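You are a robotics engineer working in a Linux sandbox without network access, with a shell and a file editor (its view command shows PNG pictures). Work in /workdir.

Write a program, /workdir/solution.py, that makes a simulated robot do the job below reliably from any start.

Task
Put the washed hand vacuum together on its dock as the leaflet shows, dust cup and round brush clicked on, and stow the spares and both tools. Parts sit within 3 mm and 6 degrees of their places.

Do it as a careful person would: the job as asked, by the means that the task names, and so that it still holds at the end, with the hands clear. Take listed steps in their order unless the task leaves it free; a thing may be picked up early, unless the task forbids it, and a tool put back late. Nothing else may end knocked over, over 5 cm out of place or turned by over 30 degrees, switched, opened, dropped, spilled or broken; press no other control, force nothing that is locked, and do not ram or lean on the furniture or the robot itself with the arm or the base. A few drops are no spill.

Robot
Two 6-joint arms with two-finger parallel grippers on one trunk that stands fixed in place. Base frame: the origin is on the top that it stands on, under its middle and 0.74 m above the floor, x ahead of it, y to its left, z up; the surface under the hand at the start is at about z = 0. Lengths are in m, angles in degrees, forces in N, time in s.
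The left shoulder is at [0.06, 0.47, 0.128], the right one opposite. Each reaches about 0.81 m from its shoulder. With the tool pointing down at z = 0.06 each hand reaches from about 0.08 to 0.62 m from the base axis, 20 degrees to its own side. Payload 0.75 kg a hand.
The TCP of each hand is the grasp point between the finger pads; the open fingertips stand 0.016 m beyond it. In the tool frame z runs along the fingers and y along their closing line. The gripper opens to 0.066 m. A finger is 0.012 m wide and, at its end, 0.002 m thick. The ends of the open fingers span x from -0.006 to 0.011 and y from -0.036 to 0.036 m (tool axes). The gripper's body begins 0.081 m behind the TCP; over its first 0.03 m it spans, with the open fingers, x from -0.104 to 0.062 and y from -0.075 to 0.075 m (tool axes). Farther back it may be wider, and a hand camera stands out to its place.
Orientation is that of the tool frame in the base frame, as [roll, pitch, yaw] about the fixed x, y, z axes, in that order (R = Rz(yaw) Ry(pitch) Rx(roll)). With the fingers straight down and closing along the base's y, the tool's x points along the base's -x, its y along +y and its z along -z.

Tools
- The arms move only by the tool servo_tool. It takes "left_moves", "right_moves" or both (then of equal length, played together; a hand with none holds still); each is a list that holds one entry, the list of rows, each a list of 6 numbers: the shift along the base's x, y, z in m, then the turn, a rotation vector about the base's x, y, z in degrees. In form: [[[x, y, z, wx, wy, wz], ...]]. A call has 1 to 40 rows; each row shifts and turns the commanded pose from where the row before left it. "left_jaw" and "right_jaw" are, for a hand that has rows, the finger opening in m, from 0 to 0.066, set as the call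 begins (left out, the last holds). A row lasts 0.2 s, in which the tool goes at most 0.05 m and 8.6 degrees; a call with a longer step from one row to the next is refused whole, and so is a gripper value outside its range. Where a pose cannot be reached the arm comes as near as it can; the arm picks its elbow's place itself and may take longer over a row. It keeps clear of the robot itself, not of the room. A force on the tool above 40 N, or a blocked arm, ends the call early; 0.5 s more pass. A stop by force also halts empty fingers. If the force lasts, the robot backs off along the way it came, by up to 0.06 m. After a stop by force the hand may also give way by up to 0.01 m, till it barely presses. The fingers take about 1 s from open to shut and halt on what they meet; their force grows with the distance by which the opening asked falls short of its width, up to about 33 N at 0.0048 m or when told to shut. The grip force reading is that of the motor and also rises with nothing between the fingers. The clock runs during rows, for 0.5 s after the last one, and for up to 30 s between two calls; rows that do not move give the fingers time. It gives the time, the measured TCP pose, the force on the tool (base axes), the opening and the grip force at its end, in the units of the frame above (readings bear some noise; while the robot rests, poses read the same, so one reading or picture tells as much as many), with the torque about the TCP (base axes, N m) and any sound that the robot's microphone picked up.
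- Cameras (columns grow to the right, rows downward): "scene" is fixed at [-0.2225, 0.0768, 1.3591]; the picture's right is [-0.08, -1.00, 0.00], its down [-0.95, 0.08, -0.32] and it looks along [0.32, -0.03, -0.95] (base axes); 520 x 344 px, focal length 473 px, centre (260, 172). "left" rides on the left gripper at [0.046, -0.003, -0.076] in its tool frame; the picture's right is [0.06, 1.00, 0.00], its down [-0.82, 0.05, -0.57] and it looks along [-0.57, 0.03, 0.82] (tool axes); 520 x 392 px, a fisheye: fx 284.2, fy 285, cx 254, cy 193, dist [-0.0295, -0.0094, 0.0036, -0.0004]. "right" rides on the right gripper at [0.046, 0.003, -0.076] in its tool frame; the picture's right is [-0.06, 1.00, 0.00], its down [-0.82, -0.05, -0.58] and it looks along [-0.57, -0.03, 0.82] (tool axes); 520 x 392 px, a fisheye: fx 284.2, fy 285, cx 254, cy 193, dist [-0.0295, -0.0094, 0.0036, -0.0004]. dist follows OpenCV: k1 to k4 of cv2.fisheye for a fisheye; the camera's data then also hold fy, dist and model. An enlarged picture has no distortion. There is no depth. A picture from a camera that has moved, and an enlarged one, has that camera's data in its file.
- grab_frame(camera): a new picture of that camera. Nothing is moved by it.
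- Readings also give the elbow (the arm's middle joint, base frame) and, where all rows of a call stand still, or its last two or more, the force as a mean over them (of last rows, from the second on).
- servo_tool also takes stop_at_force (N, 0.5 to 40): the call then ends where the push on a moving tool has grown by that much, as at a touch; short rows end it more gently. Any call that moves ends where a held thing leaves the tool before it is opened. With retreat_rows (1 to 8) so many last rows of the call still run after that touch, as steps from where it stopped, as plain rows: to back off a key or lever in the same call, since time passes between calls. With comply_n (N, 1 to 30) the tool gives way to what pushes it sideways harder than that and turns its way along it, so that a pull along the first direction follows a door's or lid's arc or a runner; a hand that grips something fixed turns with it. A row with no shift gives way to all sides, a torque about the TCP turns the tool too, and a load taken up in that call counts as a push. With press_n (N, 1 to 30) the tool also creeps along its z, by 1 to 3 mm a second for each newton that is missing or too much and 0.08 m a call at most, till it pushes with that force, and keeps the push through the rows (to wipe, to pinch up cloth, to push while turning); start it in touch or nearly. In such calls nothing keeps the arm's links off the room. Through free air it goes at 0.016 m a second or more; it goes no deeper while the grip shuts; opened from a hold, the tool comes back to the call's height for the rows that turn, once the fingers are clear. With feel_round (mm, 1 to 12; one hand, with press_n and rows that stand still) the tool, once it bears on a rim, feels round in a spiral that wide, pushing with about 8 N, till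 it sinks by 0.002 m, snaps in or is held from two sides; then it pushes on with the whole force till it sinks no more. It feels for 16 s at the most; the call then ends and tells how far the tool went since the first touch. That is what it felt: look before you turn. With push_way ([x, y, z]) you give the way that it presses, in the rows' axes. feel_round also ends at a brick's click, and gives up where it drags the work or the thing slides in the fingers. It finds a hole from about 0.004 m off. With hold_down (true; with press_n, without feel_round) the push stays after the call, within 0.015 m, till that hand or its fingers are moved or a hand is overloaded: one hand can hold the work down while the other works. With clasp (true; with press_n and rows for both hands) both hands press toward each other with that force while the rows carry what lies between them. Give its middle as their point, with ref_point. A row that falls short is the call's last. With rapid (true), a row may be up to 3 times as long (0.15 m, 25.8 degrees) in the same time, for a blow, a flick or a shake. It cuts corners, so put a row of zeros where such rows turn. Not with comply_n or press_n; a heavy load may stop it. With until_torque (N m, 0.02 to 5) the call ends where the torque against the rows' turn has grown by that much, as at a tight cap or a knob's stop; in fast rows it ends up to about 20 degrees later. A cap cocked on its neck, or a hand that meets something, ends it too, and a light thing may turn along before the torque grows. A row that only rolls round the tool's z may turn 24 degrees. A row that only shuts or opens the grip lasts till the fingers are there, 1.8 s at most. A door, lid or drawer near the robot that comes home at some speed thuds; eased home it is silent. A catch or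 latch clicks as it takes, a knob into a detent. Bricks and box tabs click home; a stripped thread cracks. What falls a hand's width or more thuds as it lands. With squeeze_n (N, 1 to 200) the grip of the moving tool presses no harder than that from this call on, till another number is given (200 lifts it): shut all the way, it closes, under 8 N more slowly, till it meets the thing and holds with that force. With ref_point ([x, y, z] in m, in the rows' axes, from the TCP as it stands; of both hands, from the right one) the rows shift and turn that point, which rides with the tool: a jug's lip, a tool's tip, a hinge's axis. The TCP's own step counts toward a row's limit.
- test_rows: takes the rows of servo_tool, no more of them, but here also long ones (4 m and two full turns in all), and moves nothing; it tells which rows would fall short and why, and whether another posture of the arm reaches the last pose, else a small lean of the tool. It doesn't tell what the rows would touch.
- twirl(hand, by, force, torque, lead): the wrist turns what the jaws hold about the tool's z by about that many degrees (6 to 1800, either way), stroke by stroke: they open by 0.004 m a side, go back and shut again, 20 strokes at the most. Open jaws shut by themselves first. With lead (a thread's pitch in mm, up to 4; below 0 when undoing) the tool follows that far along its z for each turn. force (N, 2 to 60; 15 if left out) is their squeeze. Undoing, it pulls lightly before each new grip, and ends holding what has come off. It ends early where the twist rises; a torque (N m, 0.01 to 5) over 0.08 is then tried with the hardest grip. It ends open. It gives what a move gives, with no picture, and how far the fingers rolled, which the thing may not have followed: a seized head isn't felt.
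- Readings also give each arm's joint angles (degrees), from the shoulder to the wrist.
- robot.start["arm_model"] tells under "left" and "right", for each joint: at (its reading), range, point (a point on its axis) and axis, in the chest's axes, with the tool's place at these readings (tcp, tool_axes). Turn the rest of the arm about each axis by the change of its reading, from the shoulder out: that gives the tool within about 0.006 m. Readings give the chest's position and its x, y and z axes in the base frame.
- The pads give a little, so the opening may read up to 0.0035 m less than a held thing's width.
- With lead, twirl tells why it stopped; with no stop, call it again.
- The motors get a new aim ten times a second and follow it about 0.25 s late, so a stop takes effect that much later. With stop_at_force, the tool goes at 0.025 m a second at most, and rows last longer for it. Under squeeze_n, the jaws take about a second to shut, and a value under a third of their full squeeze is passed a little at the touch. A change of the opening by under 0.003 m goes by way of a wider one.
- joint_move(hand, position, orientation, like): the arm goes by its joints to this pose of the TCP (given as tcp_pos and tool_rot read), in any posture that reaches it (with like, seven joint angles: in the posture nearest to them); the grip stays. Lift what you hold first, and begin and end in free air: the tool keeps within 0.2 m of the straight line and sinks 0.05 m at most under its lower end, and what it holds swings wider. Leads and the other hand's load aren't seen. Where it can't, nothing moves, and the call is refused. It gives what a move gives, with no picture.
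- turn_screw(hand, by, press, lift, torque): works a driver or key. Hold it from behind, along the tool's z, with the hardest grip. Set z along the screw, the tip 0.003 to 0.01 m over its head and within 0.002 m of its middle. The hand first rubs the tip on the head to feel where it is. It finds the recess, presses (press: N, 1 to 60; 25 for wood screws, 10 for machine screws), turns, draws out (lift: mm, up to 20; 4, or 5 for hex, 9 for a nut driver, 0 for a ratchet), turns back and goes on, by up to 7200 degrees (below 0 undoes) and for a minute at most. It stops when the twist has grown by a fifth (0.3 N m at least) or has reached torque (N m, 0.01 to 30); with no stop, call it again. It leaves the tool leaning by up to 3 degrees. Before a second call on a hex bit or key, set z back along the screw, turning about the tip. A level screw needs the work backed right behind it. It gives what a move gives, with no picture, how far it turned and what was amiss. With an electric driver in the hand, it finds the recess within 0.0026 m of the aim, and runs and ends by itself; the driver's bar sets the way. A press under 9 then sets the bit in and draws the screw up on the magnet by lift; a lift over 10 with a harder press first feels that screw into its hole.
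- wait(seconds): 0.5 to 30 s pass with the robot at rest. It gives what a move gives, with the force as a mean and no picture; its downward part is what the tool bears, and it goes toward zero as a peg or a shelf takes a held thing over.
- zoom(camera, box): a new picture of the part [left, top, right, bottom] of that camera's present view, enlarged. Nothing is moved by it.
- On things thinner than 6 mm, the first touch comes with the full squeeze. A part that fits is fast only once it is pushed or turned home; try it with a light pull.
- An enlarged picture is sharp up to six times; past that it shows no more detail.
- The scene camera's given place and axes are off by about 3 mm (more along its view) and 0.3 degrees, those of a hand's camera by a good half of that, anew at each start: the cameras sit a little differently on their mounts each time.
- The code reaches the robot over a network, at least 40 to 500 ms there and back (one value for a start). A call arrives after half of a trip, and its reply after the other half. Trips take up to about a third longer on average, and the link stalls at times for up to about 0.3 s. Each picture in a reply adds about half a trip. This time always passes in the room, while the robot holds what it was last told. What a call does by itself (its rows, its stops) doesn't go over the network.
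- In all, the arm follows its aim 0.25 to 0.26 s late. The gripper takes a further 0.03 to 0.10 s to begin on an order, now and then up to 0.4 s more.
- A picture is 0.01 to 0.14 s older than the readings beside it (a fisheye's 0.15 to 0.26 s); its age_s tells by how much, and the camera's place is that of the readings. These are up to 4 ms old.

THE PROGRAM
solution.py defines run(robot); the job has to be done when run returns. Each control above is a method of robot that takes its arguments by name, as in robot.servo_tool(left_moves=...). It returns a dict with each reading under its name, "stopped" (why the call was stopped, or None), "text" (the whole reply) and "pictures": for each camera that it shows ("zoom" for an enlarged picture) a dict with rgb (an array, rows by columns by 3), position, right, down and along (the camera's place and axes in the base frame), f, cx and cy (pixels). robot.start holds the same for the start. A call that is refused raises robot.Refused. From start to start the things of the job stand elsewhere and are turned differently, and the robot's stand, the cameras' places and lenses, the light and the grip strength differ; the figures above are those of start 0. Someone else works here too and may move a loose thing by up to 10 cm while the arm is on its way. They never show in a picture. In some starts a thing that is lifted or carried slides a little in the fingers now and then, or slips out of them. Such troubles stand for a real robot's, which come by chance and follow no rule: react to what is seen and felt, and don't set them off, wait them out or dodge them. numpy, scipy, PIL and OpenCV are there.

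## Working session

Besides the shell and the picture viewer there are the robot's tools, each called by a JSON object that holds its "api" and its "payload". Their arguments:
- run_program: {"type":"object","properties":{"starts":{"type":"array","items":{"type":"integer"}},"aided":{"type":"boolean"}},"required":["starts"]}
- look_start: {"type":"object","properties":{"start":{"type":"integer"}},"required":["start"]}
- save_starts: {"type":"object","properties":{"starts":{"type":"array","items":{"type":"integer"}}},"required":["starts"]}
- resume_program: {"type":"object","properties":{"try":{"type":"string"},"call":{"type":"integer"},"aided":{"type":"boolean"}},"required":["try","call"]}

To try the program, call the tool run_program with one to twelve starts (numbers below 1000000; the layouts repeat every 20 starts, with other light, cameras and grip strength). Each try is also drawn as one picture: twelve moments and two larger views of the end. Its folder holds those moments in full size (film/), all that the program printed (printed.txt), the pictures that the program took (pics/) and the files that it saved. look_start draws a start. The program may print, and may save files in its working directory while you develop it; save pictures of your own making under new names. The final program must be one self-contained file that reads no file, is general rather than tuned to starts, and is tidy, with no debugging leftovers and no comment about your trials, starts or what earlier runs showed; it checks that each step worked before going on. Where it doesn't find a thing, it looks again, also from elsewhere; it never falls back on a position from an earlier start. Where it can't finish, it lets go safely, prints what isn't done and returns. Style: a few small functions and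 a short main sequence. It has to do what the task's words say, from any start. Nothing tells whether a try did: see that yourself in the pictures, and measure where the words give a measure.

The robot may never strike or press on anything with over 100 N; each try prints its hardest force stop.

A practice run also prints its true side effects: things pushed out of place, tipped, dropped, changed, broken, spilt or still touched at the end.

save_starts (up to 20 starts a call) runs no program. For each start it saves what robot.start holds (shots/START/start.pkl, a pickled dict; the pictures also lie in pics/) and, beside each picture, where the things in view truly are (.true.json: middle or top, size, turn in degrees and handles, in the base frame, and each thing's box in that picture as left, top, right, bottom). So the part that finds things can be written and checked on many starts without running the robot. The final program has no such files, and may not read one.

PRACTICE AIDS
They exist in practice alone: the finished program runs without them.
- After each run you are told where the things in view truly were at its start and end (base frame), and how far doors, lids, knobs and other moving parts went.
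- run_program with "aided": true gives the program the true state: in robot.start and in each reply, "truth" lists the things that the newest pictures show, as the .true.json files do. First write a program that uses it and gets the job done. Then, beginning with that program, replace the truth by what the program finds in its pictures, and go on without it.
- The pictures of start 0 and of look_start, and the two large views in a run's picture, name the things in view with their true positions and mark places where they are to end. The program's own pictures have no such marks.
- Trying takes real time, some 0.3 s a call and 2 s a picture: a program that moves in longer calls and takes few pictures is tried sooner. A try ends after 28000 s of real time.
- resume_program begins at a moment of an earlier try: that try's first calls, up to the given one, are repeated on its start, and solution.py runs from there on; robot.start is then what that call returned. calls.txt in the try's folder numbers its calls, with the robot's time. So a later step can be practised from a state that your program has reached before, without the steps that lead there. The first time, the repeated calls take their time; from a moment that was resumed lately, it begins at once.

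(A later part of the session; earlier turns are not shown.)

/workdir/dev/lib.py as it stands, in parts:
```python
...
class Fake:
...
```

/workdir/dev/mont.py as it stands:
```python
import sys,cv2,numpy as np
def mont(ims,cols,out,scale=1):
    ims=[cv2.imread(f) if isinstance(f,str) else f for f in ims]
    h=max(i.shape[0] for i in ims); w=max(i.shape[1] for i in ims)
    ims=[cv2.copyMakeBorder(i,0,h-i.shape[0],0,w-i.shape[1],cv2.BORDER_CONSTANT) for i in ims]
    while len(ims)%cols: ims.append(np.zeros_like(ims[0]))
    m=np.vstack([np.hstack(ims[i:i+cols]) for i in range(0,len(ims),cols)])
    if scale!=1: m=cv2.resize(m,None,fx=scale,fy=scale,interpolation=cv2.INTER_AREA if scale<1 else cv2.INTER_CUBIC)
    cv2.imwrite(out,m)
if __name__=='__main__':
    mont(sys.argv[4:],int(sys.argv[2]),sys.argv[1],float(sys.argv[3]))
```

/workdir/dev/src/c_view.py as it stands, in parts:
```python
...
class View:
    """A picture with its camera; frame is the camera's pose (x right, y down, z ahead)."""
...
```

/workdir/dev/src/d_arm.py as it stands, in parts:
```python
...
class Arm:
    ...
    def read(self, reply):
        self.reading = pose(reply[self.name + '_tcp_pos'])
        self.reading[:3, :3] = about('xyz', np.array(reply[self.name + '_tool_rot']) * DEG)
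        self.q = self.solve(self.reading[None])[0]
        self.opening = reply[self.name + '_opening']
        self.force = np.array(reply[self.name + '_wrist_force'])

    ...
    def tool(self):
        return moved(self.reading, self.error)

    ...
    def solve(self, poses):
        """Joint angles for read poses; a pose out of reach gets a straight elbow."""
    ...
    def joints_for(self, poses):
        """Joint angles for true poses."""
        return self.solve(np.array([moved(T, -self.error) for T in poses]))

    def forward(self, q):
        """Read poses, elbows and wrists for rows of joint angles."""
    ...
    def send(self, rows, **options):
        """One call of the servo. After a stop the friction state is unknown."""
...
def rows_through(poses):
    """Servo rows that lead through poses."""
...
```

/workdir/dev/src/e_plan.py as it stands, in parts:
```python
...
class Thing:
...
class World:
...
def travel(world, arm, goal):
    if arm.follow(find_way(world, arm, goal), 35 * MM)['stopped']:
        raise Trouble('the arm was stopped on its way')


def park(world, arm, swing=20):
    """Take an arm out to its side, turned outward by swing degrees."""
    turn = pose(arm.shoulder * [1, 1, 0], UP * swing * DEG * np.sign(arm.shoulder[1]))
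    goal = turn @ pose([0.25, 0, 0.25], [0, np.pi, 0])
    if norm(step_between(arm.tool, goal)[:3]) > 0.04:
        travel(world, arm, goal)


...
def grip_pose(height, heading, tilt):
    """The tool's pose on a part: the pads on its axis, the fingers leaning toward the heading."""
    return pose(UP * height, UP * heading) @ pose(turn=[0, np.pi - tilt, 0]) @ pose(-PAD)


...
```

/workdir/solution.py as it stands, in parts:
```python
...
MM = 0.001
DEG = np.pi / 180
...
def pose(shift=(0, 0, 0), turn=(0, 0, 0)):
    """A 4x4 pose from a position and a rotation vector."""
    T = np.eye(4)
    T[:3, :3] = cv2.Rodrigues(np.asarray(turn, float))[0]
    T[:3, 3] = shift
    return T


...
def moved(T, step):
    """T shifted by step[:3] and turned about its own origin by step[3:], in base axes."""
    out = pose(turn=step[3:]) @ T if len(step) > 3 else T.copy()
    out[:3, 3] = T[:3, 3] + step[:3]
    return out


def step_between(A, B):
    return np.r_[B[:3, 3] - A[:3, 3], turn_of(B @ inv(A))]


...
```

View /workdir/start0/pics/000_scene.png

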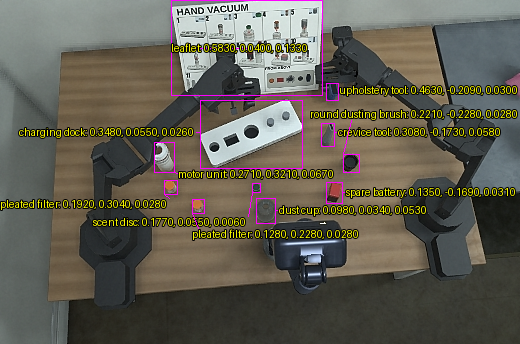

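```bash
cd /workdir; ls; ls runs; cat solution.py; cat shots/0/pics/000_scene.true.json | head -c 3500; ls runs/003_start7/pics | head -50
```

```text
dev
pics
runs
shots
solution.py
start0
002_start7
003_start7
004_start4
004_start6
004_start9
005_start29
006_start19
006_start7
007_start6
008_start6
import itertools

import cv2
import numpy as np
from scipy.spatial.transform import Rotation

MM = 0.001
DEG = np.pi / 180
UP = np.array([0.0, 0.0, 1.0])


# ---------------------------------------------------------------- poses

def pose(shift=(0, 0, 0), turn=(0, 0, 0)):
    """A 4x4 pose from a position and a rotation vector."""
    T = np.eye(4)
    T[:3, :3] = cv2.Rodrigues(np.asarray(turn, float))[0]
    T[:3, 3] = shift
    return T


def inv(T):
    return np.linalg.inv(T)


def carry(T, points):
    return points @ T[:3, :3].T + T[:3, 3]


def turn_of(T):
    return Rotation.from_matrix(T[:3, :3]).as_rotvec()


def moved(T, step):
    """T shifted by step[:3] and turned about its own origin by step[3:], in base axes."""
    out = pose(turn=step[3:]) @ T if len(step) > 3 else T.copy()
    out[:3, 3] = T[:3, 3] + step[:3]
    return out


def step_between(A, B):
    return np.r_[B[:3, 3] - A[:3, 3], turn_of(B @ inv(A))]


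def norm(v):
    return np.linalg.norm(v, axis=-1)


def unit(v):
    return v / (norm(v)[..., None] + 1e-12)


def yaw_of(T):
    return np.arctan2(T[1, 0], T[0, 0])


def lean_of(T):
    return np.arccos(np.clip(T[2, 2], -1, 1))

import pickle
def proj(c,p):
    d=np.array(p)-c['position']; z=d@c['along']
    return np.array([c['cx']+c['f']*(d@c['right'])/z, c['cy']+c['f']*(d@c['down'])/z])
def run(robot):
    s=robot.start; c=s['pictures']['scene']; out={}
    robot.joint_move(hand='right',position=[0.35,-0.3,0.3],orientation=[180,0,180])
    robot.joint_move(hand='left',position=[0.38,0.2,0.3],orientation=[180,0,180])
    for jaw in (0.066,0.05,0.03,0.01,0):
        r=robot.servo_tool(right_moves=[[[0]*6]*6],right_jaw=jaw,left_moves=[[[0]*6]*6],left_jaw=jaw)
        for h in('left','right'): out[h,jaw]=(r,robot.grab_frame(camera=h)['pictures'][h])
    out['z1']=(r,robot.zoom(camera='left',box=[130,40,390,236])['pictures']['zoom'])
    out['z2']=(r,robot.zoom(camera='left',box=[0,0,520,392])['pictures']['zoom'])
    for k in('z1','z2',('left',0)): print({a:(b if a!='rgb' else b.shape) for a,b in out[k][1].items()})
    robot.joint_move(hand='left',position=[0.3,0.6,0.3],orientation=[180,0,180])
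    p=np.array([0.25,0.0,0.28]); v=unit(c['position']-p)
    a=unit(np.cross(UP,v)); b=np.cross(v,a)
    if a[1]<0: a=-a
    z=unit(a*0.7-b*0.7); o=np.cross(z,v)
    for name,R in (('x',np.c_[v,o,z]),('y',np.c_[-o,v,z]),('y2',np.c_[o,-v,z])):
        try: r=robot.joint_move(hand='right',position=list(p),orientation=list(Rotation.from_matrix(R).as_euler('xyz',degrees=True)))
        except robot.Refused as e: print(e); continue
        for jaw in (0.066,0.02) if name=='x' else (0.066,):
            r=robot.servo_tool(right_moves=[[[0]*6]*5],right_jaw=jaw)
            u=proj(c,p-z*0.09); h=62
            zz=robot.zoom(camera='scene',box=[int(u[0]-h*1.5),int(u[1]-h),int(u[0]+h*1.5),int(u[1]+h)])
            out[name,jaw]=(r,zz['pictures']['zoom'])
    pickle.dump(out,open('out.pkl','wb'))
{"time_s": 0.0, "things": [{"name": "charging dock", "centre": [0.348, 0.055, 0.026], "size": [0.3, 0.11, 0.052], "yaw": -70.0, "tilt": 0, "foot_top_z": [0.0, 0.052], "box": [200, 100, 302, 168]}, {"name": "motor unit", "centre": [0.271, 0.321, 0.067], "size": [0.054, 0.054, 0.133], "yaw": -169.0, "tilt": 0, "foot_top_z": [0.0, 0.133], "box": [154, 142, 174, 172]}, {"name": "scent disc", "centre": [0.177, 0.055, 0.006], "size": [0.025, 0.025, 0.012], "yaw": 124.0, "tilt": 0, "foot_top_z": [0.0, 0.012], "box": [252, 183, 260, 192]}, {"name": "pleated filter", "centre": [0.192, 0.304, 0.028], "size": [0.03, 0.03, 0.055], "yaw": 110.0, "tilt": 0, "foot_top_z": [0.0, 0.055], "box": [164, 180, 177, 194]}, {"name": "mesh guard", "centre": [0.512, -0.278, 0.026], "size": [0.039, 0.039, 0.052], "yaw": 123.0, "tilt": 0, "foot_top_z": [0.0, 0.052]}, {"name": "spare battery", "centre": [0.135, -0.169, 0.031], "size": [0.04, 0.03, 0.062], "yaw": -19.0, "tilt": 0, "foot_top_z": [0.0, 0.062], "box": [326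, 182, 342, 203]}, {"name": "pleated filter", "centre": [0.128, 0.228, 0.028], "size": [0.03, 0.03, 0.055], "yaw": 161.0, "tilt": 0, "foot_top_z": [0.0, 0.055], "box": [192, 199, 204, 213]}, {"name": "crevice tool", "centre": [0.308, -0.173, 0.058], "size": [0.031, 0.031, 0.115], "yaw": 11.0, "tilt": 0, "foot_top_z": [0.0, 0.115], "box": [321, 123, 334, 146]}, {"name": "upholstery tool", "centre": [0.463, -0.209, 0.03], "size": [0.031, 0.056, 0.06], "yaw": -88.0, "tilt": 0, "foot_top_z": [0.0, 0.06], "box": [326, 83, 338, 100]}, {"name": "dust cup", "centre": [0.098, 0.034, 0.053], "size": [0.054, 0.054, 0.105], "yaw": -85.0, "tilt": 0, "foot_top_z": [0.0, 0.105], "box": [256, 198, 275, 223]}, {"name": "round dusting brush", "centre": [0.221, -0.228, 0.028], "size": [0.044, 0.044, 0.056], "yaw": -166.0, "tilt": 0, "foot_top_z": [0.0, 0.056], "box": [343, 154, 359, 172]}, {"name": "leaflet", "centre": [0.583, 0.04, 0.133], "size": [0.42, 0.193, 0.265], "yaw": -90.0, "tilt": 0, "foot_top_z": [0.0, 0.265], "box": [171, 0, 322, 95]}]}000_left.json
000_left.png
000_right.json
000_right.png
000_scene.json
000_scene.png
002_scene.json
002_scene.png
003_zoom.json
003_zoom.png
004_zoom.json
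004_zoom.png
005_zoom.json
005_zoom.png
006_zoom.json
006_zoom.png
007_zoom.json
007_zoom.png
008_zoom.json
008_zoom.png
009_zoom.json
009_zoom.png
010_zoom.json
010_zoom.png
011_zoom.json
011_zoom.png
013_zoom.json
013_zoom.png
014_zoom.json
014_zoom.png
015_zoom.json
015_zoom.png
016_zoom.json
016_zoom.png
017_zoom.json
017_zoom.png
018_zoom.json
018_zoom.png
019_zoom.json
019_zoom.png
020_zoom.json
020_zoom.png
021_zoom.json
021_zoom.png
```

```bash
cd /workdir; ls runs/003_start7/pics | tail -20; python dev/mont.py /tmp/m.png 4 0.75 runs/003_start7/pics/0{03,04,05,06,07,08,09,10,11,13,14,15,16,17,18,19,20,21}_zoom.png
```

```text
011_zoom.json
011_zoom.png
013_zoom.json
013_zoom.png
014_zoom.json
014_zoom.png
015_zoom.json
015_zoom.png
016_zoom.json
016_zoom.png
017_zoom.json
017_zoom.png
018_zoom.json
018_zoom.png
019_zoom.json
019_zoom.png
020_zoom.json
020_zoom.png
021_zoom.json
021_zoom.png
```

View /tmp/m.png

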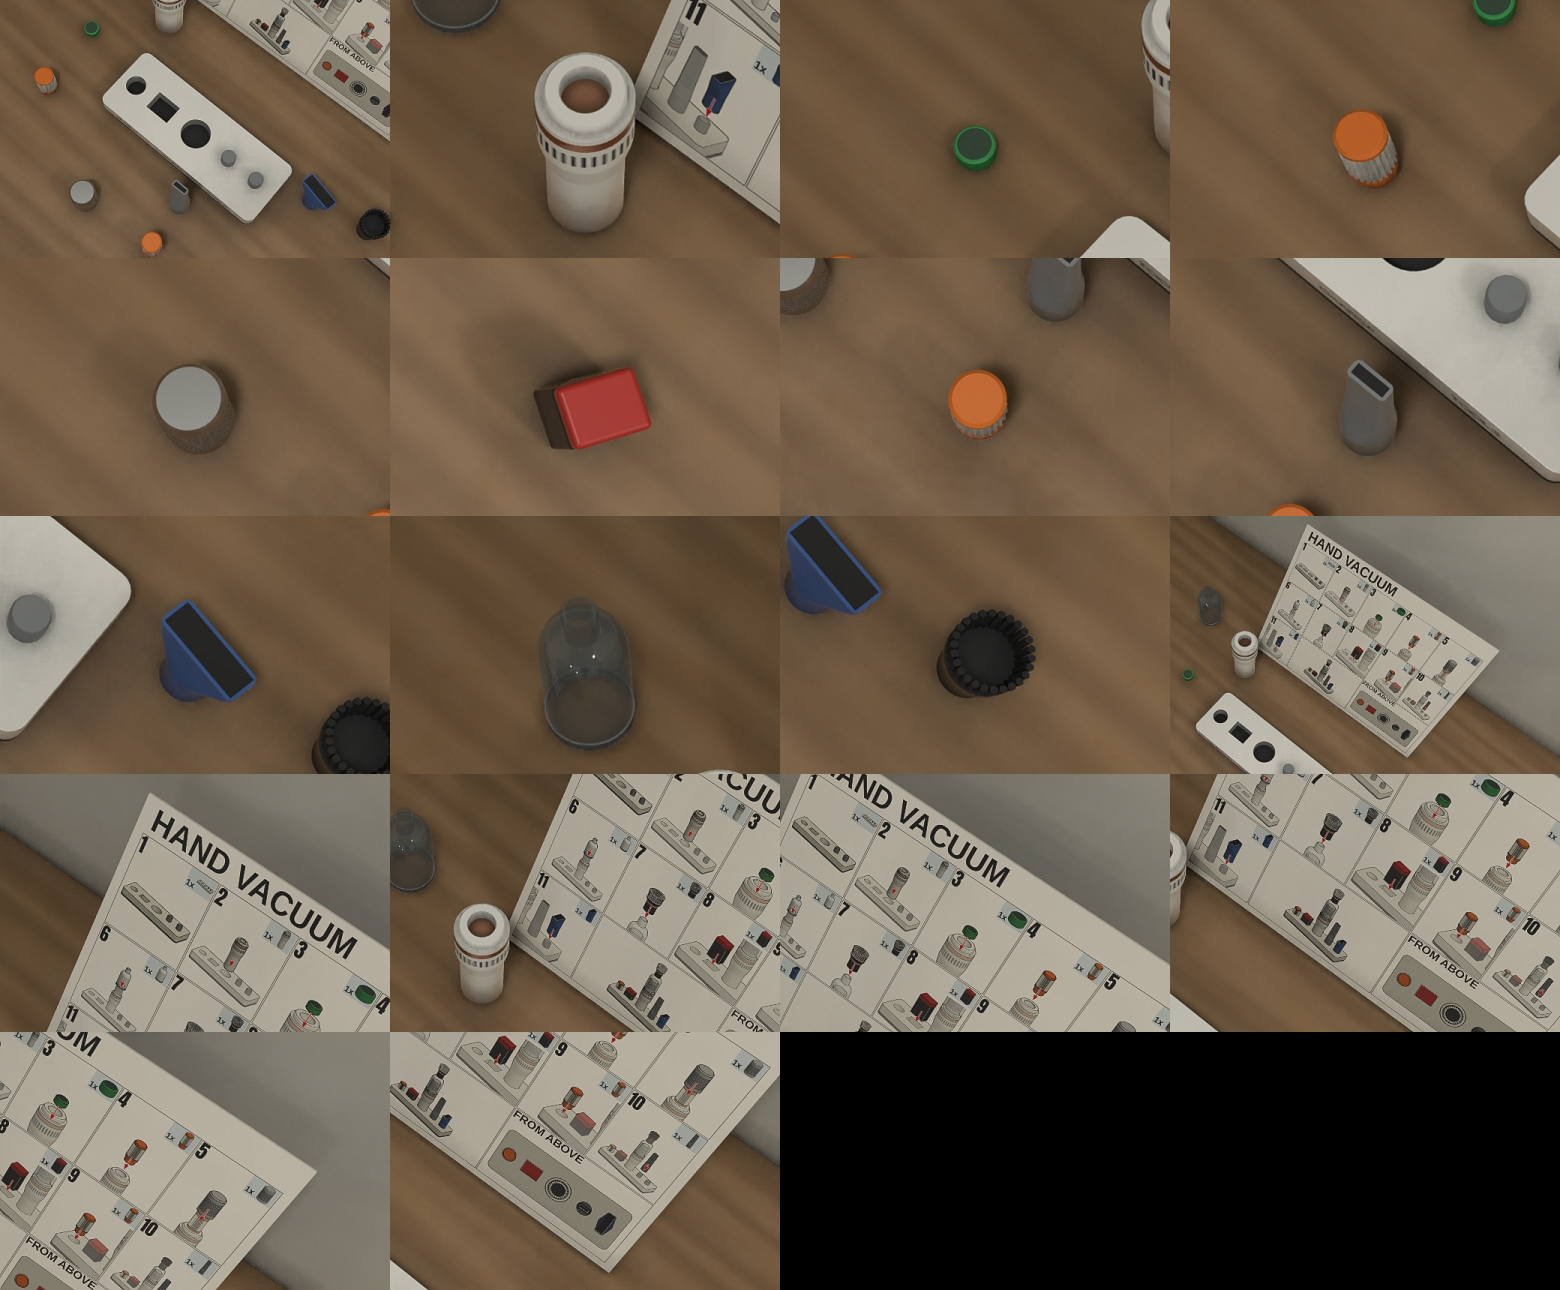

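```bash
cd /workdir/dev; mkdir -p tests
cat > z_dev.py <<'E'

import pickle as _pickle, time as _time, traceback as _tb
np.set_printoptions(precision=2, suppress=True, linewidth=200)
NAMES={'charging dock':'dock','motor unit':'motor','scent disc':'disc','pleated filter':'filter','mesh guard':'guard','spare battery':'battery','crevice tool':'crevice','upholstery tool':'upholstery','dust cup':'cup','round dusting brush':'brush','leaflet':'leaflet'}
class _S: n=0; t=0; truth=[]; lines=[]; fits=[]; calls=[]; kept=[]
def log(*a):
    s=' '.join('%.2f'%x if isinstance(x,float) else str(x) for x in a)
    with open('log.txt','a') as f: f.write('%d t%.0f %s\n'%(_S.n,_S.t,s))
def keep(*a): _S.kept.append((_S.n,)+a)
def tpose(t): return pose([t['centre'][0],t['centre'][1],t['foot_top_z'][0]],[0,0,t['yaw']*DEG])
def truth_things(tr):
    return [Thing(NAMES[t['name']],tpose(t)@(LEAFLET_LEAN if t['name']=='leaflet' else np.eye(4))) for t in tr if t['name'] in NAMES]
def tru(kind):
    return ' | '.join('%s xyz %s yaw %s tilt %s foot %s'%(kind,np.round(np.array(t['centre'])*1000).astype(int).tolist(),t['yaw'],t['tilt'],round(t['foot_top_z'][0]*1000)) for t in _S.truth if NAMES.get(t['name'])==kind)
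class _Proxy:
    def __init__(s,r):
        s.r=r; s.start=r.start; s.Refused=r.Refused; _S.truth=r.start.get('truth') or []
        for k,p in (r.start.get('pictures') or {}).items(): p['tag']='000_'+k
    def __getattr__(s,name):
        def f(**kw):
            _S.n+=1
            r=getattr(s.r,name)(**kw)
            _S.t=r.get('t',_S.t) or _S.t
            if r.get('truth'): _S.truth=r['truth']
            for k,p in (r.get('pictures') or {}).items(): p['tag']='%03d_%s'%(_S.n,k)
            _S.calls.append((_S.n,name,kw,{k:v for k,v in r.items() if k!='pictures'}))
            if r.get('stopped'): log('STOPPED',r['stopped'])
            for k in r:
                if 'sound' in k or 'heard' in k: log('SOUND',k,r[k])
            return r
        return f
_vinit=View.__init__
def _vi(s,p,*a,**k): _vinit(s,p,*a,**k); s.tag=p.get('tag')
View.__init__=_vi
def _names(L):
    N={id(v):k for k,v in [*SHAPES.items(),*[(k,v) for k,v in globals().items() if isinstance(v,Shape)]]}
    return [(N.get(id(a)),b) for a,b in L]
_locate=locate
def locate(view,things,guess,doubt,others=(),**k):
    fit=_locate(view,things,guess,doubt,others,**k)
    _S.fits.append(dict(tag=view.tag,frame=view.frame.copy(),things=_names(things),guess=guess,doubt=doubt,others=_names(others),blockers=_names(view.blockers),balls=getattr(view,'balls',None),T=fit.T,score=fit.score,spread=fit.spread,count=fit.count,truth=_S.truth,k=k))
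    return fit
_run=run
def run(robot):
    t0=_time.time()
    try: _run(_Proxy(robot))
    except Exception:
        log(_tb.format_exc()); print(_tb.format_exc()[-600:])
    finally:
        _pickle.dump(dict(fits=_S.fits,calls=_S.calls,kept=_S.kept),open('out.pkl','wb'))
        print('calls',_S.n,'sim',round(_S.t),'real',round(_time.time()-t0),'cpu',round(_time.process_time()))
E
cat > build.py <<'E'
import sys,glob,re
src=''.join(open(f).read() for f in sorted(glob.glob('/workdir/dev/src/[a-y]_*.py')))
mode=sys.argv[1]
if mode=='final':
    src=''.join(l for l in src.splitlines(True) if not l.rstrip().endswith('#D'))
else:
    if mode!='dev': src+='\n'+open('/workdir/dev/tests/%s.py'%mode).read()
    src+=open('/workdir/dev/z_dev.py').read()
compile(src,'solution.py','exec')
open('/workdir/solution.py','w').write(src); print(len(src.splitlines()),'lines')
E
cat > tests/arm.py <<'E'
def run(robot):
    w=World(robot); w.things=truth_things(_S.truth)
    rng=np.random.default_rng(0)
    for arm in w.arms: park(w,arm); log(arm.name,arm.tool[:3,3]*1000)
    for arm in w.arms:
        sg=np.sign(arm.shoulder[1])
        for tilt,z in ((15,0.18),(45,0.27)):
            p=np.array([0.3,0.03*sg,0]); h=np.arctan2(*(p-arm.shoulder)[1::-1])
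            T=pose(p)@grip_pose(z,h,tilt*DEG)
            travel(w,arm,T); log('travel',step_between(T,arm.tool)/[MM,MM,MM,DEG,DEG,DEG])
            keep(arm.name,T,arm.q,arm.slack.copy(),arm.joints_for([T])[0])
            for d in [(0,0,0),(0,0,-20),(0,0,0),(2,0,0),(0,2,0),(-1,0,0),(0,-1,0),(0,0,-5),(0,0,-5),(0,0,-10),(0,0,10),(1,1,0),(0,0,-10),(0,0,30)]:
                T=moved(T,np.array(d)*MM); r=arm.go(T); keep(arm.name,T,arm.q,arm.slack.copy(),arm.joints_for([T])[0])
                a=step_between(T,arm.tool)/[MM,MM,MM,DEG,DEG,DEG]
                log(d,a,(arm.q-arm.joints_for([T])[0])/DEG,arm.slack,arm.force)
            arm.read(robot.wait(seconds=1)); log('wait',step_between(T,arm.tool)/[MM,MM,MM,DEG,DEG,DEG])
        park(w,arm)
    log(r['text'])
E
python build.py arm
```

```text
798 lines
```

{"api": "run_program", "payload": {"starts": [7,2], "aided": true}}

```text
start 7: the program ran to its end; ended at 101 s after 68 calls; force stops 0; side effects: none; picture: runs/009_start7/film.png
truly, at the start (base frame, m): charging dock middle [0.345, 0.02, 0.026], turned -91.0 degrees; motor unit middle [0.477, 0.181, 0.067], turned -154.0 degrees; scent disc middle [0.384, 0.269, 0.006], turned -24.0 degrees; pleated filter middle [0.264, 0.256, 0.028], turned -69.0 degrees; mesh guard middle [0.164, 0.089, 0.026], turned 160.0 degrees; spare battery middle [0.222, -0.334, 0.031], turned -35.0 degrees; pleated filter middle [0.173, -0.037, 0.028], turned 155.0 degrees; crevice tool middle [0.249, -0.027, 0.058], turned 89.0 degrees; upholstery tool middle [0.384, -0.18, 0.03], turned -13.0 degrees; dust cup middle [0.535, 0.331, 0.053], turned 59.0 degrees; round dusting brush middle [0.399, -0.27, 0.028], turned -89.0 degrees; leaflet middle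 [0.633, -0.01, 0.133], turned -90.0 degrees
truly, at the end (base frame, m): charging dock middle [0.345, 0.02, 0.026], turned -91.0 degrees; motor unit middle [0.477, 0.181, 0.067], turned -154.0 degrees; scent disc middle [0.384, 0.269, 0.006], turned -24.0 degrees; pleated filter middle [0.264, 0.256, 0.028], turned -69.0 degrees; mesh guard middle [0.164, 0.089, 0.026], turned 160.0 degrees; spare battery middle [0.222, -0.334, 0.031], turned -35.0 degrees; pleated filter middle [0.173, -0.037, 0.028], turned 155.0 degrees; crevice tool middle [0.249, -0.027, 0.058], turned 89.0 degrees; upholstery tool middle [0.384, -0.18, 0.03], turned -13.0 degrees; dust cup middle [0.535, 0.331, 0.053], turned 59.0 degrees; round dusting brush middle [0.399, -0.27, 0.028], turned -89.0 degrees
calls 68 sim 101 real 58 cpu 1

start 2: the program ran to its end; ended at 79 s after 68 calls; force stops 0; side effects: none; picture: runs/009_start2/film.png
truly, at the start (base frame, m): charging dock middle [0.352, 0.112, 0.026], turned -87.0 degrees; motor unit middle [0.218, 0.276, 0.067], turned 2.0 degrees; scent disc middle [0.378, -0.139, 0.006], turned 21.0 degrees; pleated filter middle [0.375, 0.309, 0.028], turned -118.0 degrees; mesh guard middle [0.225, 0.182, 0.026], turned 108.0 degrees; spare battery middle [0.241, 0.102, 0.031], turned 34.0 degrees; pleated filter middle [0.472, 0.191, 0.028], turned 76.0 degrees; crevice tool middle [0.129, -0.019, 0.058], turned -68.0 degrees; upholstery tool middle [0.253, -0.004, 0.03], turned 0.0 degrees; dust cup middle [0.503, 0.443, 0.053], turned 11.0 degrees; round dusting brush middle [0.454, -0.211, 0.028], turned -12.0 degrees; leaflet middle [0.618, 0.103, 0.133], turned -89.0 degrees
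truly, at the end (base frame, m): charging dock middle [0.352, 0.112, 0.026], turned -87.0 degrees; motor unit middle [0.218, 0.276, 0.067], turned 2.0 degrees; scent disc middle [0.378, -0.139, 0.006], turned 21.0 degrees; pleated filter middle [0.375, 0.309, 0.028], turned -118.0 degrees; mesh guard middle [0.225, 0.182, 0.026], turned 108.0 degrees; spare battery middle [0.241, 0.102, 0.031], turned 34.0 degrees; pleated filter middle [0.472, 0.191, 0.028], turned 76.0 degrees; crevice tool middle [0.129, -0.019, 0.058], turned -68.0 degrees; upholstery tool middle [0.253, -0.004, 0.03], turned 0.0 degrees; dust cup middle [0.503, 0.443, 0.053], turned 11.0 degrees; round dusting brush middle [0.454, -0.211, 0.028], turned -12.0 degrees
calls 68 sim 79 real 48 cpu 1
```

```bash
cd /workdir; head -40 runs/009_start7/log.txt; tail -25 runs/009_start7/log.txt
```

```text
0 t0 way 1 30 -3.00 0.50
1 t4 left [292.4 557.4 257.2]
1 t4 way 1 36 -3.00 0.44
2 t7 right [ 295.  -554.5  255.2]
2 t7 way 1 42 -3.00 0.60
3 t12 travel [ -0.96   0.3  -11.97   1.36   0.85   0.17]
4 t13 (0, 0, 0) [ 3.04 -1.9   0.33 -0.26 -0.14  0.09] [ 0.21  0.44 -0.68 -0.03 -0.07  0.13] [ 1. -1. -1.  1. -1.  1.] [-0.5  1.  -4.1]
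5 t14 (0, 0, -20) [-0.76  1.7   1.93 -0.05  0.08 -0.14] [ 0.08 -0.42  0.26 -0.16  0.16  0.24] [-1. -1.  1.  1. -1. -1.] [ 5.9 -9.4  1.6]
6 t15 (0, 0, 0) [-1.66 -0.6  -0.47  0.05 -0.08 -0.08] [-0.25 -0.04  0.16  0.15 -0.11 -0.19] [-1.  1. -1.  1. -1. -1.] [-3.8  7.7 -2.7]
7 t17 (2, 0, 0) [ 0.84  1.   -1.27 -0.13  0.04 -0.14] [ 0.21 -0.13  0.46 -0.2  -0.43  0.38] [ 1.  1. -1. -1.  1.  1.] [-5.   7.  -2.7]
8 t18 (0, 2, 0) [-0.56  0.8  -1.67  0.39  0.54  0.41] [ 0.06  0.24 -0.14 -0.2   0.5  -0.34] [-1.   -1.    0.63  1.    1.   -1.  ] [ 2.3 -4.6 -1.1]
9 t19 (-1, 0, 0) [ 0.24 -0.4   0.03  0.27 -0.07 -0.26] [-0.05  0.22 -0.38  0.14  0.35  0.2 ] [-1. -1.  1.  1. -1.  1.] [ 3.3 -5.9  0.4]
10 t20 (0, -1, 0) [-0.16 -0.7   1.93 -0.66 -0.47 -0.28] [-0.07 -0.46  0.47  0.03 -0.81  0.22] [-1. -1.  1. -1. -1. -1.] [  5.3 -10.    1.9]
11 t21 (0, 0, -5) [ 0.14  0.    0.93 -0.13  0.04  0.46] [ 0.   -0.08 -0.05  0.03  0.02 -0.48] [ 1.  1.  1. -1. -1. -1.] [ 0.8 -1.2  3.3]
12 t22 (0, 0, -5) [ 1.54  0.7  -1.27  0.26  0.14 -0.11] [ 0.23  0.26 -0.19 -0.09  0.24  0.36] [ 0.9  1.   1.  -1.  -1.   1. ] [ 1.1 -2.   3. ]
13 t23 (0, 0, -10) [-1.56  0.2   0.53  0.26  0.14 -0.01] [-0.16 -0.01 -0.14  0.04  0.45 -0.17] [-1.  1.  1.  1. -1. -1.] [ 1.6 -1.3  3.3]
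14 t24 (0, 0, 10) [ 1.34 -0.5  -3.37  0.09 -0.17 -0.06] [ 0.04  0.31  0.18  0.18 -0.49  0.08] [ 1.   -1.   -1.   -0.82  1.    1.  ] [-1.1  0.2 -4.8]
15 t25 (1, 1, 0) [ 0.04 -0.6   3.03 -0.44 -0.24 -0.11] [-0.02 -0.3  -0.04 -0.03 -0.16  0.1 ] [ 1. -1. -1. -1.  1.  1.] [ 1.5 -3.9 -2.2]
16 t27 (0, 0, -10) [ 0.14  0.4  -1.17  0.22  0.23  0.16] [ 0.06  0.17 -0.09 -0.07  0.22 -0.09] [ 1.    1.    1.    0.21 -1.   -1.  ] [ 1.5 -2.3  4.6]
17 t28 (0, 0, 30) [-0.56 -0.8   0.53 -0.09 -0.05 -0.11] [-0.1   0.01 -0.1  -0.   -0.01  0.01] [-1. -1. -1.  1.  1.  1.] [-0.2  1.  -4.5]
18 t30 wait [-0.56 -0.7   1.93 -0.26 -0.14 -0.11]
18 t30 way 1 56 -3.00 0.10
19 t32 travel [ 0.86 -1.51  0.58 -0.03  0.06 -0.08]
20 t33 (0, 0, 0) [ 0.26 -0.61 -0.12 -0.12  0.01 -0.08] [ 0.05  0.08 -0.03 -0.21 -0.16  0.19] [-1. -1.  1.  1. -1. -1.] [ 3.9 -8.1  3.1]
21 t34 (0, 0, -20) [-1.24  1.59 -2.82  0.12 -0.01 -0.04] [-0.07 -0.27  0.82  0.11 -0.45 -0.05] [-1.  1.  1.  1. -1. -1.] [ 2.3 -0.4  4.4]
22 t36 (0, 0, 0) [ 0.06  0.19  1.28  0.28 -0.09  0.1 ] [-0.1   0.04 -0.38  0.46  0.55 -0.35] [ 1.    1.   -1.   -1.    1.    0.92] [-4.1  6.7 -3.5]
23 t37 (2, 0, 0) [ 0.36  0.19  1.28 -0.1   0.19  0.18] [ 0.08 -0.02 -0.22 -0.12  0.24 -0.13] [ 1.  1.  1. -1. -1.  1.] [ 0.8 -0.3  3.1]
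24 t38 (0, 2, 0) [ 0.76 -0.21  0.98 -0.11 -0.22  0.03] [ 0.02  0.   -0.1   0.17 -0.11 -0.04] [ 1. -1.  1. -1. -1.  1.] [ 5.  -8.3  3. ]
25 t39 (-1, 0, 0) [-2.54 -0.31 -1.22  0.14  0.16 -0.08] [-0.32 -0.07  0.22  0.19  0.05 -0.37] [-1. -1.  1. -1.  1. -1.] [ 3.7 -7.   0.9]
26 t40 (0, -1, 0) [ 0.46 -0.01 -1.42  0.12 -0.01 -0.04] [ 0.05  0.11  0.09 -0.02 -0.1   0.13] [ 1.    1.   -1.   -1.    0.54  1.  ] [-4.   6.3 -2.8]
27 t41 (0, 0, -5) [ 0.96 -0.71 -0.12 -0.33 -0.02 -0.05] [ 0.16  0.09  0.06 -0.41 -0.45  0.37] [-0.7   0.85  1.   -0.3  -1.   -1.  ] [ 1.4 -2.1  3.7]
28 t42 (0, 0, -5) [ 0.16  0.69 -0.22  0.11  0.22  0.05] [ 0.11 -0.01 -0.04 -0.24  0.25  0.13] [-1.  1.  1.  1. -1. -1.] [ 1.3 -1.3  3.7]
29 t44 (0, 0, -10) [-0.04  0.89  2.38 -0.07  0.12  0.05] [ 0.1  -0.22 -0.2  -0.23  0.42  0.12] [-1.  1.  1.  1. -1. -1.] [ 1.6 -0.7  4.3]
30 t45 (0, 0, 10) [ 1.46 -0.01 -0.82 -0.07 -0.28  0.1 ] [ 0.08  0.07  0.16  0.27 -0.44 -0.08] [-1.   0.2 -1.   1.   1.  -1. ] [-1.5  4.8 -3.5]
31 t46 (1, 1, 0) [ 0.26 -0.51  0.48  0.31 -0.15 -0.03] [-0.11  0.17 -0.39  0.42  0.42 -0.19] [ 1. -1. -1. -1.  1.  1.] [ 0.1  0.1 -4.2]
32 t47 (0, 0, -10) [ 0.66  0.79  1.58 -0.18 -0.1  -0.11] [ 0.2  -0.19  0.02 -0.38 -0.02  0.53] [ 1.   0.4  1.  -1.  -1.   1. ] [ 0.4 -2.7  3.6]
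33 t48 (0, 0, 30) [-0.24 -0.31 -0.82  0.14  0.16  0.02] [-0.04  0.13 -0.09 -0.01  0.16 -0.08] [-1. -1. -1.  1.  1. -1.] [ 0.6  0.5 -4.2]
34 t50 wait [-0.24 -0.31  0.58  0.05  0.11  0.02]
34 t50 way 1 48 -3.00 0.59
35 t54 way 1 42 -3.00 0.60
64 t92 (1, 1, 0) [-0.04 -0.39  0.38 -0.16 -0.08 -0.01] [ 0.04 -0.04 -0.08 -0.22  0.21  0.1 ] [-0.09 -1.   -1.    1.    1.   -1.  ] [ 0.7  0.1 -3.8]
65 t93 (0, 0, -10) [ 0.06 -1.49 -1.42  0.33 -0.02  0.07] [-0.21 -0.3   0.79  0.53 -0.78 -0.53] [-1.  1.  1.  1. -1. -1.] [1.  0.7 3.1]
66 t94 (0, 0, 30) [-1.94  2.31 -0.32  0.05 -0.11  0.06] [ 0.45  0.17 -0.09 -0.5  -0.17  0.6 ] [ 1. -1. -1. -1.  1.  1.] [ 0.6  0.5 -4.7]
67 t96 wait [-2.24  2.51  1.48  0.11 -0.22 -0.01]
67 t96 way 1 48 -3.00 0.60
68 t101 t: 94.4
left_tcp_pos: [0.2884, 0.5555, 0.2579]
left_tool_rot: [-179.9, 1.2, -159.6]
left_wrist_force: [1.8, -0.2, 0.4]
left_wrist_torque: [-0.01, 0.0, -0.01]
left_opening: 0.066
left_finger_force: 0.0
left_joint angles: [-20.6, -22.2, 0.0, 106.7, 0.1, 94.5, -0.3]
left_elbow: [0.0052, 0.449, 0.4278]
right_tcp_pos: [0.2982, -0.0291, 0.2671]
right_tool_rot: [-179.9, 45.1, -118.5]
right_wrist_force: [0.6, 0.5, -4.7]
right_wrist_torque: [0.14, -0.02, 0.03]
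right_opening: 0.066
right_finger_force: 0.0
right_joint angles: [61.8, 0.2, 0.0, 93.6, -0.5, 41.2, 0.6]
right_elbow: [0.089, -0.4171, 0.4279]
right joints allow a turn about the tool's z of: [170.0, -170.0]
chest position: [-0.0001, 0.0002, 0.1282]
chest axes: [[1.0, 0.0, 0.0], [0.0, 1.0, 0.0], [0.0, 0.0, 1.0]]
```

```bash
cd /workdir/dev; cat > an_cmd.py <<'E'
from lib import *
np.set_printoptions(precision=2)
run=sys.argv[1]; st=int(run.split('start')[1])%20
o=pickle.load(open(f'/workdir/runs/{run}/out.pkl','rb')); w=World(Fake(st))
for arm in w.arms[:int(sys.argv[2]) if len(sys.argv)>2 else 2]:
    C=arm.reading.copy(); qc0=arm.q; q0=arm.q
    for n,name,kw,r in o['calls']:
        if name=='servo_tool' and arm.name+'_moves' in kw:
            for row in kw[arm.name+'_moves'][0]: C=moved(C,np.array(row)*[1,1,1,DEG,DEG,DEG])
        elif name!='wait': continue
        arm.read(r); qc=arm.solve(C[None])[0]
        J=np.array([step_between(arm.forward(arm.q[None])[0][0],arm.forward((arm.q+1e-5*e)[None])[0][0])/1e-5 for e in np.eye(6)]).T
        tau=-J.T@np.r_[r[arm.name+'_wrist_force'],r[arm.name+'_wrist_torque']]
        print(n,'dcmd',(qc-qc0)/DEG,'dq',(arm.q-q0)/DEG,'lead',(qc-arm.q)/DEG,'tau',tau[:5]); qc0=qc; q0=arm.q
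E
python an_cmd.py 009_start7 1 | head -36
```

```text
1 dcmd [ 72.68 -43.73  52.85   0.16 -10.64  52.57] dq [ 73.77 -43.09  51.36  -0.82  -9.35  53.72] lead [-1.09 -0.64  1.49  0.98 -1.29 -1.14] tau [-0.02  0.08  1.94  0.02  1.02]
3 dcmd [-82.    41.86 -33.55   0.98 -21.7   -0.95] dq [-82.74  40.3  -31.1    0.87 -22.22  -1.55] lead [-0.34  0.91 -0.95  1.09 -0.77 -0.54] tau [-0.17 -1.09 -3.21 -0.04 -2.17]
4 dcmd [ 0.46 -3.24 -0.41  0.04 -0.16  0.57] dq [ 0.28 -0.66 -1.04  0.01 -0.2   0.36] lead [-0.16 -1.67 -0.33  1.12 -0.73 -0.33] tau [-0.04 -1.91 -1.58 -0.06 -0.34]
5 dcmd [-0.62 -0.17  5.07  0.06 -3.6  -0.55] dq [-0.14 -0.55  4.3  -0.12 -3.45  0.11] lead [-0.64 -1.28  0.45  1.31 -0.88 -0.99] tau [-0.37  0.23  2.95 -0.19  2.12]
6 dcmd [-0.07  2.61 -1.25  0.15 -0.16 -0.23] dq [-0.33  0.38 -0.1   0.31 -0.27 -0.43] lead [-0.37  0.95 -0.69  1.15 -0.76 -0.78] tau [-0.13 -1.2  -3.07 -0.03 -1.98]
7 dcmd [ 0.88  0.24 -0.45 -0.37  0.64  0.79] dq [ 0.69  0.11  0.01 -0.41 -0.22  0.81] lead [-0.18  1.08 -1.16  1.19  0.1  -0.81] tau [ 0.5  -0.93 -2.79  0.18 -1.7 ]
8 dcmd [-0.5  -2.39  0.86  0.32  0.26 -0.6 ] dq [-0.02  0.02 -0.07 -0.04  0.75 -0.59] lead [-0.66 -1.33 -0.24  1.55 -0.39 -0.81] tau [ 0.12 -0.6   0.93  0.08  1.09]
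9 dcmd [-0.17 -0.34  0.5   0.23 -1.02  0.55] dq [-0.23 -0.11 -0.09  0.38 -0.2   0.42] lead [-0.6  -1.56  0.35  1.41 -1.21 -0.68] tau [-0.07 -0.23  1.5   0.08  1.17]
10 dcmd [-0.02 -0.04  0.09 -0.24 -0.24 -0.63] dq [-0.08 -0.51  0.58 -0.09 -1.07 -0.04] lead [-0.54 -1.08 -0.13  1.26 -0.39 -1.27] tau [ 0.09  0.32  3.06 -0.04  2.12]
11 dcmd [ 0.47  2.74  0.35 -0.05 -0.08 -0.22] dq [ 0.07  0.51  0.27 -0.01 -0.07 -0.7 ] lead [-0.14  1.15 -0.06  1.22 -0.4  -0.79] tau [-0.02  1.49  1.37 -0.02  0.33]
12 dcmd [-0.02  0.19  0.84 -0.03 -0.94  0.81] dq [ 0.22  0.47  0.61 -0.12 -0.68  0.84] lead [-0.38  0.87  0.17  1.3  -0.66 -0.82] tau [ 0.01  1.26  1.4  -0.06  0.41]
13 dcmd [-0.61  0.05  1.67  0.27 -2.   -0.76] dq [-0.39  0.04  1.52  0.13 -1.56 -0.52] lead [-0.6   0.88  0.32  1.44 -1.1  -1.05] tau [-0.39  1.49  1.48 -0.08  0.41]
14 dcmd [ 0.55 -2.45 -2.36 -0.18  1.74  0.54] dq [ 0.2   0.01 -1.15  0.13  0.83  0.24] lead [-0.25 -1.58 -0.9   1.13 -0.19 -0.75] tau [ 0.44 -2.25 -1.69  0.16 -0.24]
15 dcmd [ 0.13 -0.38 -0.07 -0.24  0.46  0.11] dq [ 0.11 -0.69 -0.1  -0.25  0.29  0.21] lead [-0.23 -1.28 -0.87  1.14 -0.03 -0.85] tau [ 0.31 -1.35  0.08  0.05  0.57]
16 dcmd [ 0.02  2.75  2.57  0.11 -2.05 -0.47] dq [ 0.08  0.79  1.41 -0.04 -1.4  -0.19] lead [-0.29  0.69  0.29  1.3  -0.68 -1.13] tau [-0.07  2.06  2.07 -0.03  0.57]
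17 dcmd [-0.47 -3.01 -5.69  0.1   5.63  0.56] dq [-0.16 -0.92 -4.64  0.07  5.16  0.1 ] lead [-0.59 -1.4  -0.76  1.32 -0.21 -0.67] tau [-0.14 -2.07 -1.66 -0.03 -0.29]
18 dcmd [0. 0. 0. 0. 0. 0.] dq [ 0.01 -0.18  0.03 -0.   -0.05  0.01] lead [-0.6  -1.23 -0.79  1.33 -0.16 -0.68] tau [-0.16 -1.97 -1.12 -0.03  0.08]
19 dcmd [ -0.36 -18.43  17.29   0.99 -27.98  -1.85] dq [ -0.19 -18.28  15.82  -0.12 -27.24  -0.17] lead [-0.77 -1.38  0.69  2.43 -0.89 -2.36] tau [-0.34  0.2   2.55 -0.09  1.51]
20 dcmd [-0.07 -0.33  0.5   0.24 -0.16 -0.23] dq [-0.02 -0.25  0.47  0.01 -0.33 -0.02] lead [-0.83 -1.46  0.71  2.66 -0.73 -2.57] tau [0.26 0.01 2.53 0.09 1.51]
21 dcmd [-0.03  2.34  3.59  0.36 -3.62 -0.43] dq [-0.12 -0.1   4.38  0.32 -4.07 -0.25] lead [-0.74  0.99 -0.07  2.7  -0.28 -2.75] tau [-0.92  1.83  2.02 -0.18  0.66]
22 dcmd [ 0.47  0.3  -1.84 -0.3   0.87  0.45] dq [-0.04  0.31 -1.2   0.35  0.99 -0.29] lead [-0.24  0.97 -0.71  2.05 -0.4  -2.01] tau [ 0.19 -0.57 -2.72  0.03 -1.46]
23 dcmd [ 0.38  0.13  1.18 -0.75 -0.97  0.76] dq [ 0.46  0.12 -0.05 -0.9  -0.27  0.66] lead [-0.32  0.98  0.52  2.2  -1.1  -1.92] tau [-0.27  1.3   1.31 -0.1   0.37]
24 dcmd [ 0.06 -2.49  0.6  -0.01 -0.32  0.33] dq [ 0.1  -0.3   0.51  0.11 -0.41  0.34] lead [-0.36 -1.21  0.61  2.08 -1.01 -1.92] tau [-0.18  0.12  2.86  0.    1.67]
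25 dcmd [-0.57 -0.09  0.2  -0.03  0.55 -0.51] dq [-0.49 -0.16  0.43  0.19  0.14 -0.56] lead [-0.43 -1.14  0.38  1.87 -0.6  -1.87] tau [ 0.05 -0.56  1.77  0.    1.25]
26 dcmd [ 0.65  2.42 -1.41 -0.13 -0.13  0.61] dq [ 0.3   0.35 -0.33 -0.13 -0.12  0.38] lead [-0.08  0.94 -0.71  1.87 -0.61 -1.64] tau [ 0.26 -0.64 -2.71  0.1  -1.65]
27 dcmd [-0.4  -0.19  1.75  0.13 -1.16 -0.55] dq [ 0.11  0.07  0.81 -0.39 -1.28  0.24] lead [-0.58  0.68  0.24  2.39 -0.48 -2.43] tau [-0.1   1.35  1.88  0.02  0.69]
28 dcmd [-0.21  0.18  0.77  0.52 -0.48 -0.39] dq [-0.04  0.02  0.72  0.17 -0.24 -0.23] lead [-0.75  0.84  0.29  2.74 -0.72 -2.59] tau [-0.23  1.46  1.77 -0.02  0.6 ]
29 dcmd [-0.11  0.28  1.65  0.37 -2.12 -0.29] dq [-0.01  0.07  1.44 -0.01 -1.71  0.  ] lead [-0.85  1.05  0.5   3.11 -1.14 -2.88] tau [-0.51  1.82  1.98 -0.12  0.64]
30 dcmd [-0.1  -0.93 -2.41  0.13  1.89  0.02] dq [-0.02  0.01 -1.24  0.51  1.02 -0.22] lead [-0.93  0.11 -0.67  2.73 -0.26 -2.64] tau [-0.53 -1.   -2.27 -0.1  -1.03]
31 dcmd [ 0.52 -1.45 -0.08 -0.67  0.4   0.79] dq [ 0.03  0.03 -0.47 -0.1   0.84  0.25] lead [-0.44 -1.37 -0.28  2.16 -0.71 -2.1 ] tau [-0.06 -1.94 -1.71 -0.07 -0.46]
32 dcmd [ 0.11  1.62  3.01 -0.34 -2.73  0.06] dq [ 0.31 -0.09  2.01 -0.83 -2.32  0.75] lead [-0.63  0.33  0.72  2.65 -1.12 -2.79] tau [0.48 1.32 1.88 0.1  0.68]
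33 dcmd [-0.61 -2.   -6.01  0.29  6.12 -0.54] dq [-0.24 -0.34 -5.1   0.43  5.83 -0.69] lead [-1.01 -1.33 -0.2   2.52 -0.83 -2.64] tau [-0.37 -1.94 -1.74 -0.05 -0.48]
34 dcmd [0. 0. 0. 0. 0. 0.] dq [ 0.   -0.06 -0.15  0.    0.11 -0.  ] lead [-1.01 -1.26 -0.05  2.52 -0.94 -2.64] tau [ 0.15 -1.88 -1.5   0.06 -0.34]
35 dcmd [ 81.03 -20.58  13.52  -0.93  52.95   0.73] dq [ 81.2  -20.95  11.9    0.28  52.65  -0.38] lead [-1.18 -0.89  1.57  1.31 -0.64 -1.53] tau [0.05 0.13 2.2  0.13 1.39]
51 dcmd [0. 0. 0. 0. 0. 0.] dq [ 0.3  -0.53  0.49  0.1   0.35 -0.09] lead [-1.48 -0.36  1.09  1.21 -0.98 -1.44] tau [-0.17 -0.34  0.57 -0.08  0.66]
67 dcmd [0. 0. 0. 0. 0. 0.] dq [ 0.04 -0.27  0.08 -0.   -0.02  0.04] lead [-1.52 -0.09  1.    1.21 -0.97 -1.48] tau [-0.04 -0.03  0.23 -0.04  0.13]
```

```bash
cd /workdir/dev; cat > tests/arm.py <<'E'
def run(robot):
    w=World(robot); w.things=truth_things(_S.truth)
    arm=w.arms[0]; park(w,w.arms[1])
    p=np.array([0.3,0.03,0]); h=np.arctan2(*(p-arm.shoulder)[1::-1])
    T=pose(p)@grip_pose(0.2,h,25*DEG)
    travel(w,arm,T); arm.read(robot.wait(seconds=3))
    for j,b in ((0,0.1),(1,0.45),(2,0.22),(3,0.1),(4,0.12)):
        o=[];o2=[]; q0=arm.q.copy()
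        for d in [10]+[1]*4+[-1]*9+[1]*9:
            dq=np.zeros(6); dq[j]=d*b*DEG
            q=arm.q.copy()
            arm.send(rows_through(arm.forward(np.array([arm.q,arm.q+dq]))[0])); q1=arm.q.copy()
            arm.read(robot.wait(seconds=0.6))
            o.append((q1-q)[j]/DEG); o2.append((arm.q-q1)[j]/DEG)
        log(j,b,'\n',np.array(o),'\n',np.array(o2),'\n',(arm.q-q0)/DEG)
E
python build.py arm
```

```text
795 lines
```

{"api": "run_program", "payload": {"starts": [7,2], "aided": true}}

```text
start 7: the program ran to its end; ended at 309 s after 233 calls; force stops 0; side effects: none; picture: runs/010_start7/film.png
truly, at the start (base frame, m): charging dock middle [0.345, 0.02, 0.026], turned -91.0 degrees; motor unit middle [0.477, 0.181, 0.067], turned -154.0 degrees; scent disc middle [0.384, 0.269, 0.006], turned -24.0 degrees; pleated filter middle [0.264, 0.256, 0.028], turned -69.0 degrees; mesh guard middle [0.164, 0.089, 0.026], turned 160.0 degrees; spare battery middle [0.222, -0.334, 0.031], turned -35.0 degrees; pleated filter middle [0.173, -0.037, 0.028], turned 155.0 degrees; crevice tool middle [0.249, -0.027, 0.058], turned 89.0 degrees; upholstery tool middle [0.384, -0.18, 0.03], turned -13.0 degrees; dust cup middle [0.535, 0.331, 0.053], turned 59.0 degrees; round dusting brush middle [0.399, -0.27, 0.028], turned -89.0 degrees; leaflet middle [0.633, -0.01, 0.133], turned -90.0 degrees
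truly, at the end (base frame, m): charging dock middle [0.345, 0.02, 0.026], turned -91.0 degrees; motor unit middle [0.477, 0.181, 0.067], turned -154.0 degrees; scent disc middle [0.384, 0.269, 0.006], turned -24.0 degrees; pleated filter middle [0.264, 0.256, 0.028], turned -69.0 degrees; mesh guard middle [0.164, 0.089, 0.026], turned 160.0 degrees; spare battery middle [0.222, -0.334, 0.031], turned -35.0 degrees; pleated filter middle [0.173, -0.037, 0.028], turned 155.0 degrees; crevice tool middle [0.249, -0.027, 0.058], turned 89.0 degrees; upholstery tool middle [0.384, -0.18, 0.03], turned -13.0 degrees; dust cup middle [0.535, 0.331, 0.053], turned 59.0 degrees; round dusting brush middle [0.399, -0.27, 0.028], turned -89.0 degrees; leaflet middle [0.633, -0.01, 0.133], turned -90.0 degrees
calls 233 sim 308 real 156 cpu 1

start 2: the program ran to its end; ended at 237 s after 233 calls; force stops 0; side effects: none; picture: runs/010_start2/film.png
truly, at the start (base frame, m): charging dock middle [0.352, 0.112, 0.026], turned -87.0 degrees; motor unit middle [0.218, 0.276, 0.067], turned 2.0 degrees; scent disc middle [0.378, -0.139, 0.006], turned 21.0 degrees; pleated filter middle [0.375, 0.309, 0.028], turned -118.0 degrees; mesh guard middle [0.225, 0.182, 0.026], turned 108.0 degrees; spare battery middle [0.241, 0.102, 0.031], turned 34.0 degrees; pleated filter middle [0.472, 0.191, 0.028], turned 76.0 degrees; crevice tool middle [0.129, -0.019, 0.058], turned -68.0 degrees; upholstery tool middle [0.253, -0.004, 0.03], turned 0.0 degrees; dust cup middle [0.503, 0.443, 0.053], turned 11.0 degrees; round dusting brush middle [0.454, -0.211, 0.028], turned -12.0 degrees; leaflet middle [0.618, 0.103, 0.133], turned -89.0 degrees
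truly, at the end (base frame, m): charging dock middle [0.352, 0.112, 0.026], turned -87.0 degrees; motor unit middle [0.218, 0.276, 0.067], turned 2.0 degrees; scent disc middle [0.378, -0.139, 0.006], turned 21.0 degrees; pleated filter middle [0.375, 0.309, 0.028], turned -118.0 degrees; mesh guard middle [0.225, 0.182, 0.026], turned 108.0 degrees; spare battery middle [0.241, 0.102, 0.031], turned 34.0 degrees; pleated filter middle [0.472, 0.191, 0.028], turned 76.0 degrees; crevice tool middle [0.129, -0.019, 0.058], turned -68.0 degrees; upholstery tool middle [0.253, -0.004, 0.03], turned 0.0 degrees; dust cup middle [0.503, 0.443, 0.053], turned 11.0 degrees; round dusting brush middle [0.454, -0.211, 0.028], turned -12.0 degrees; leaflet middle [0.618, 0.103, 0.133], turned -89.0 degrees
calls 233 sim 237 real 118 cpu 1
```

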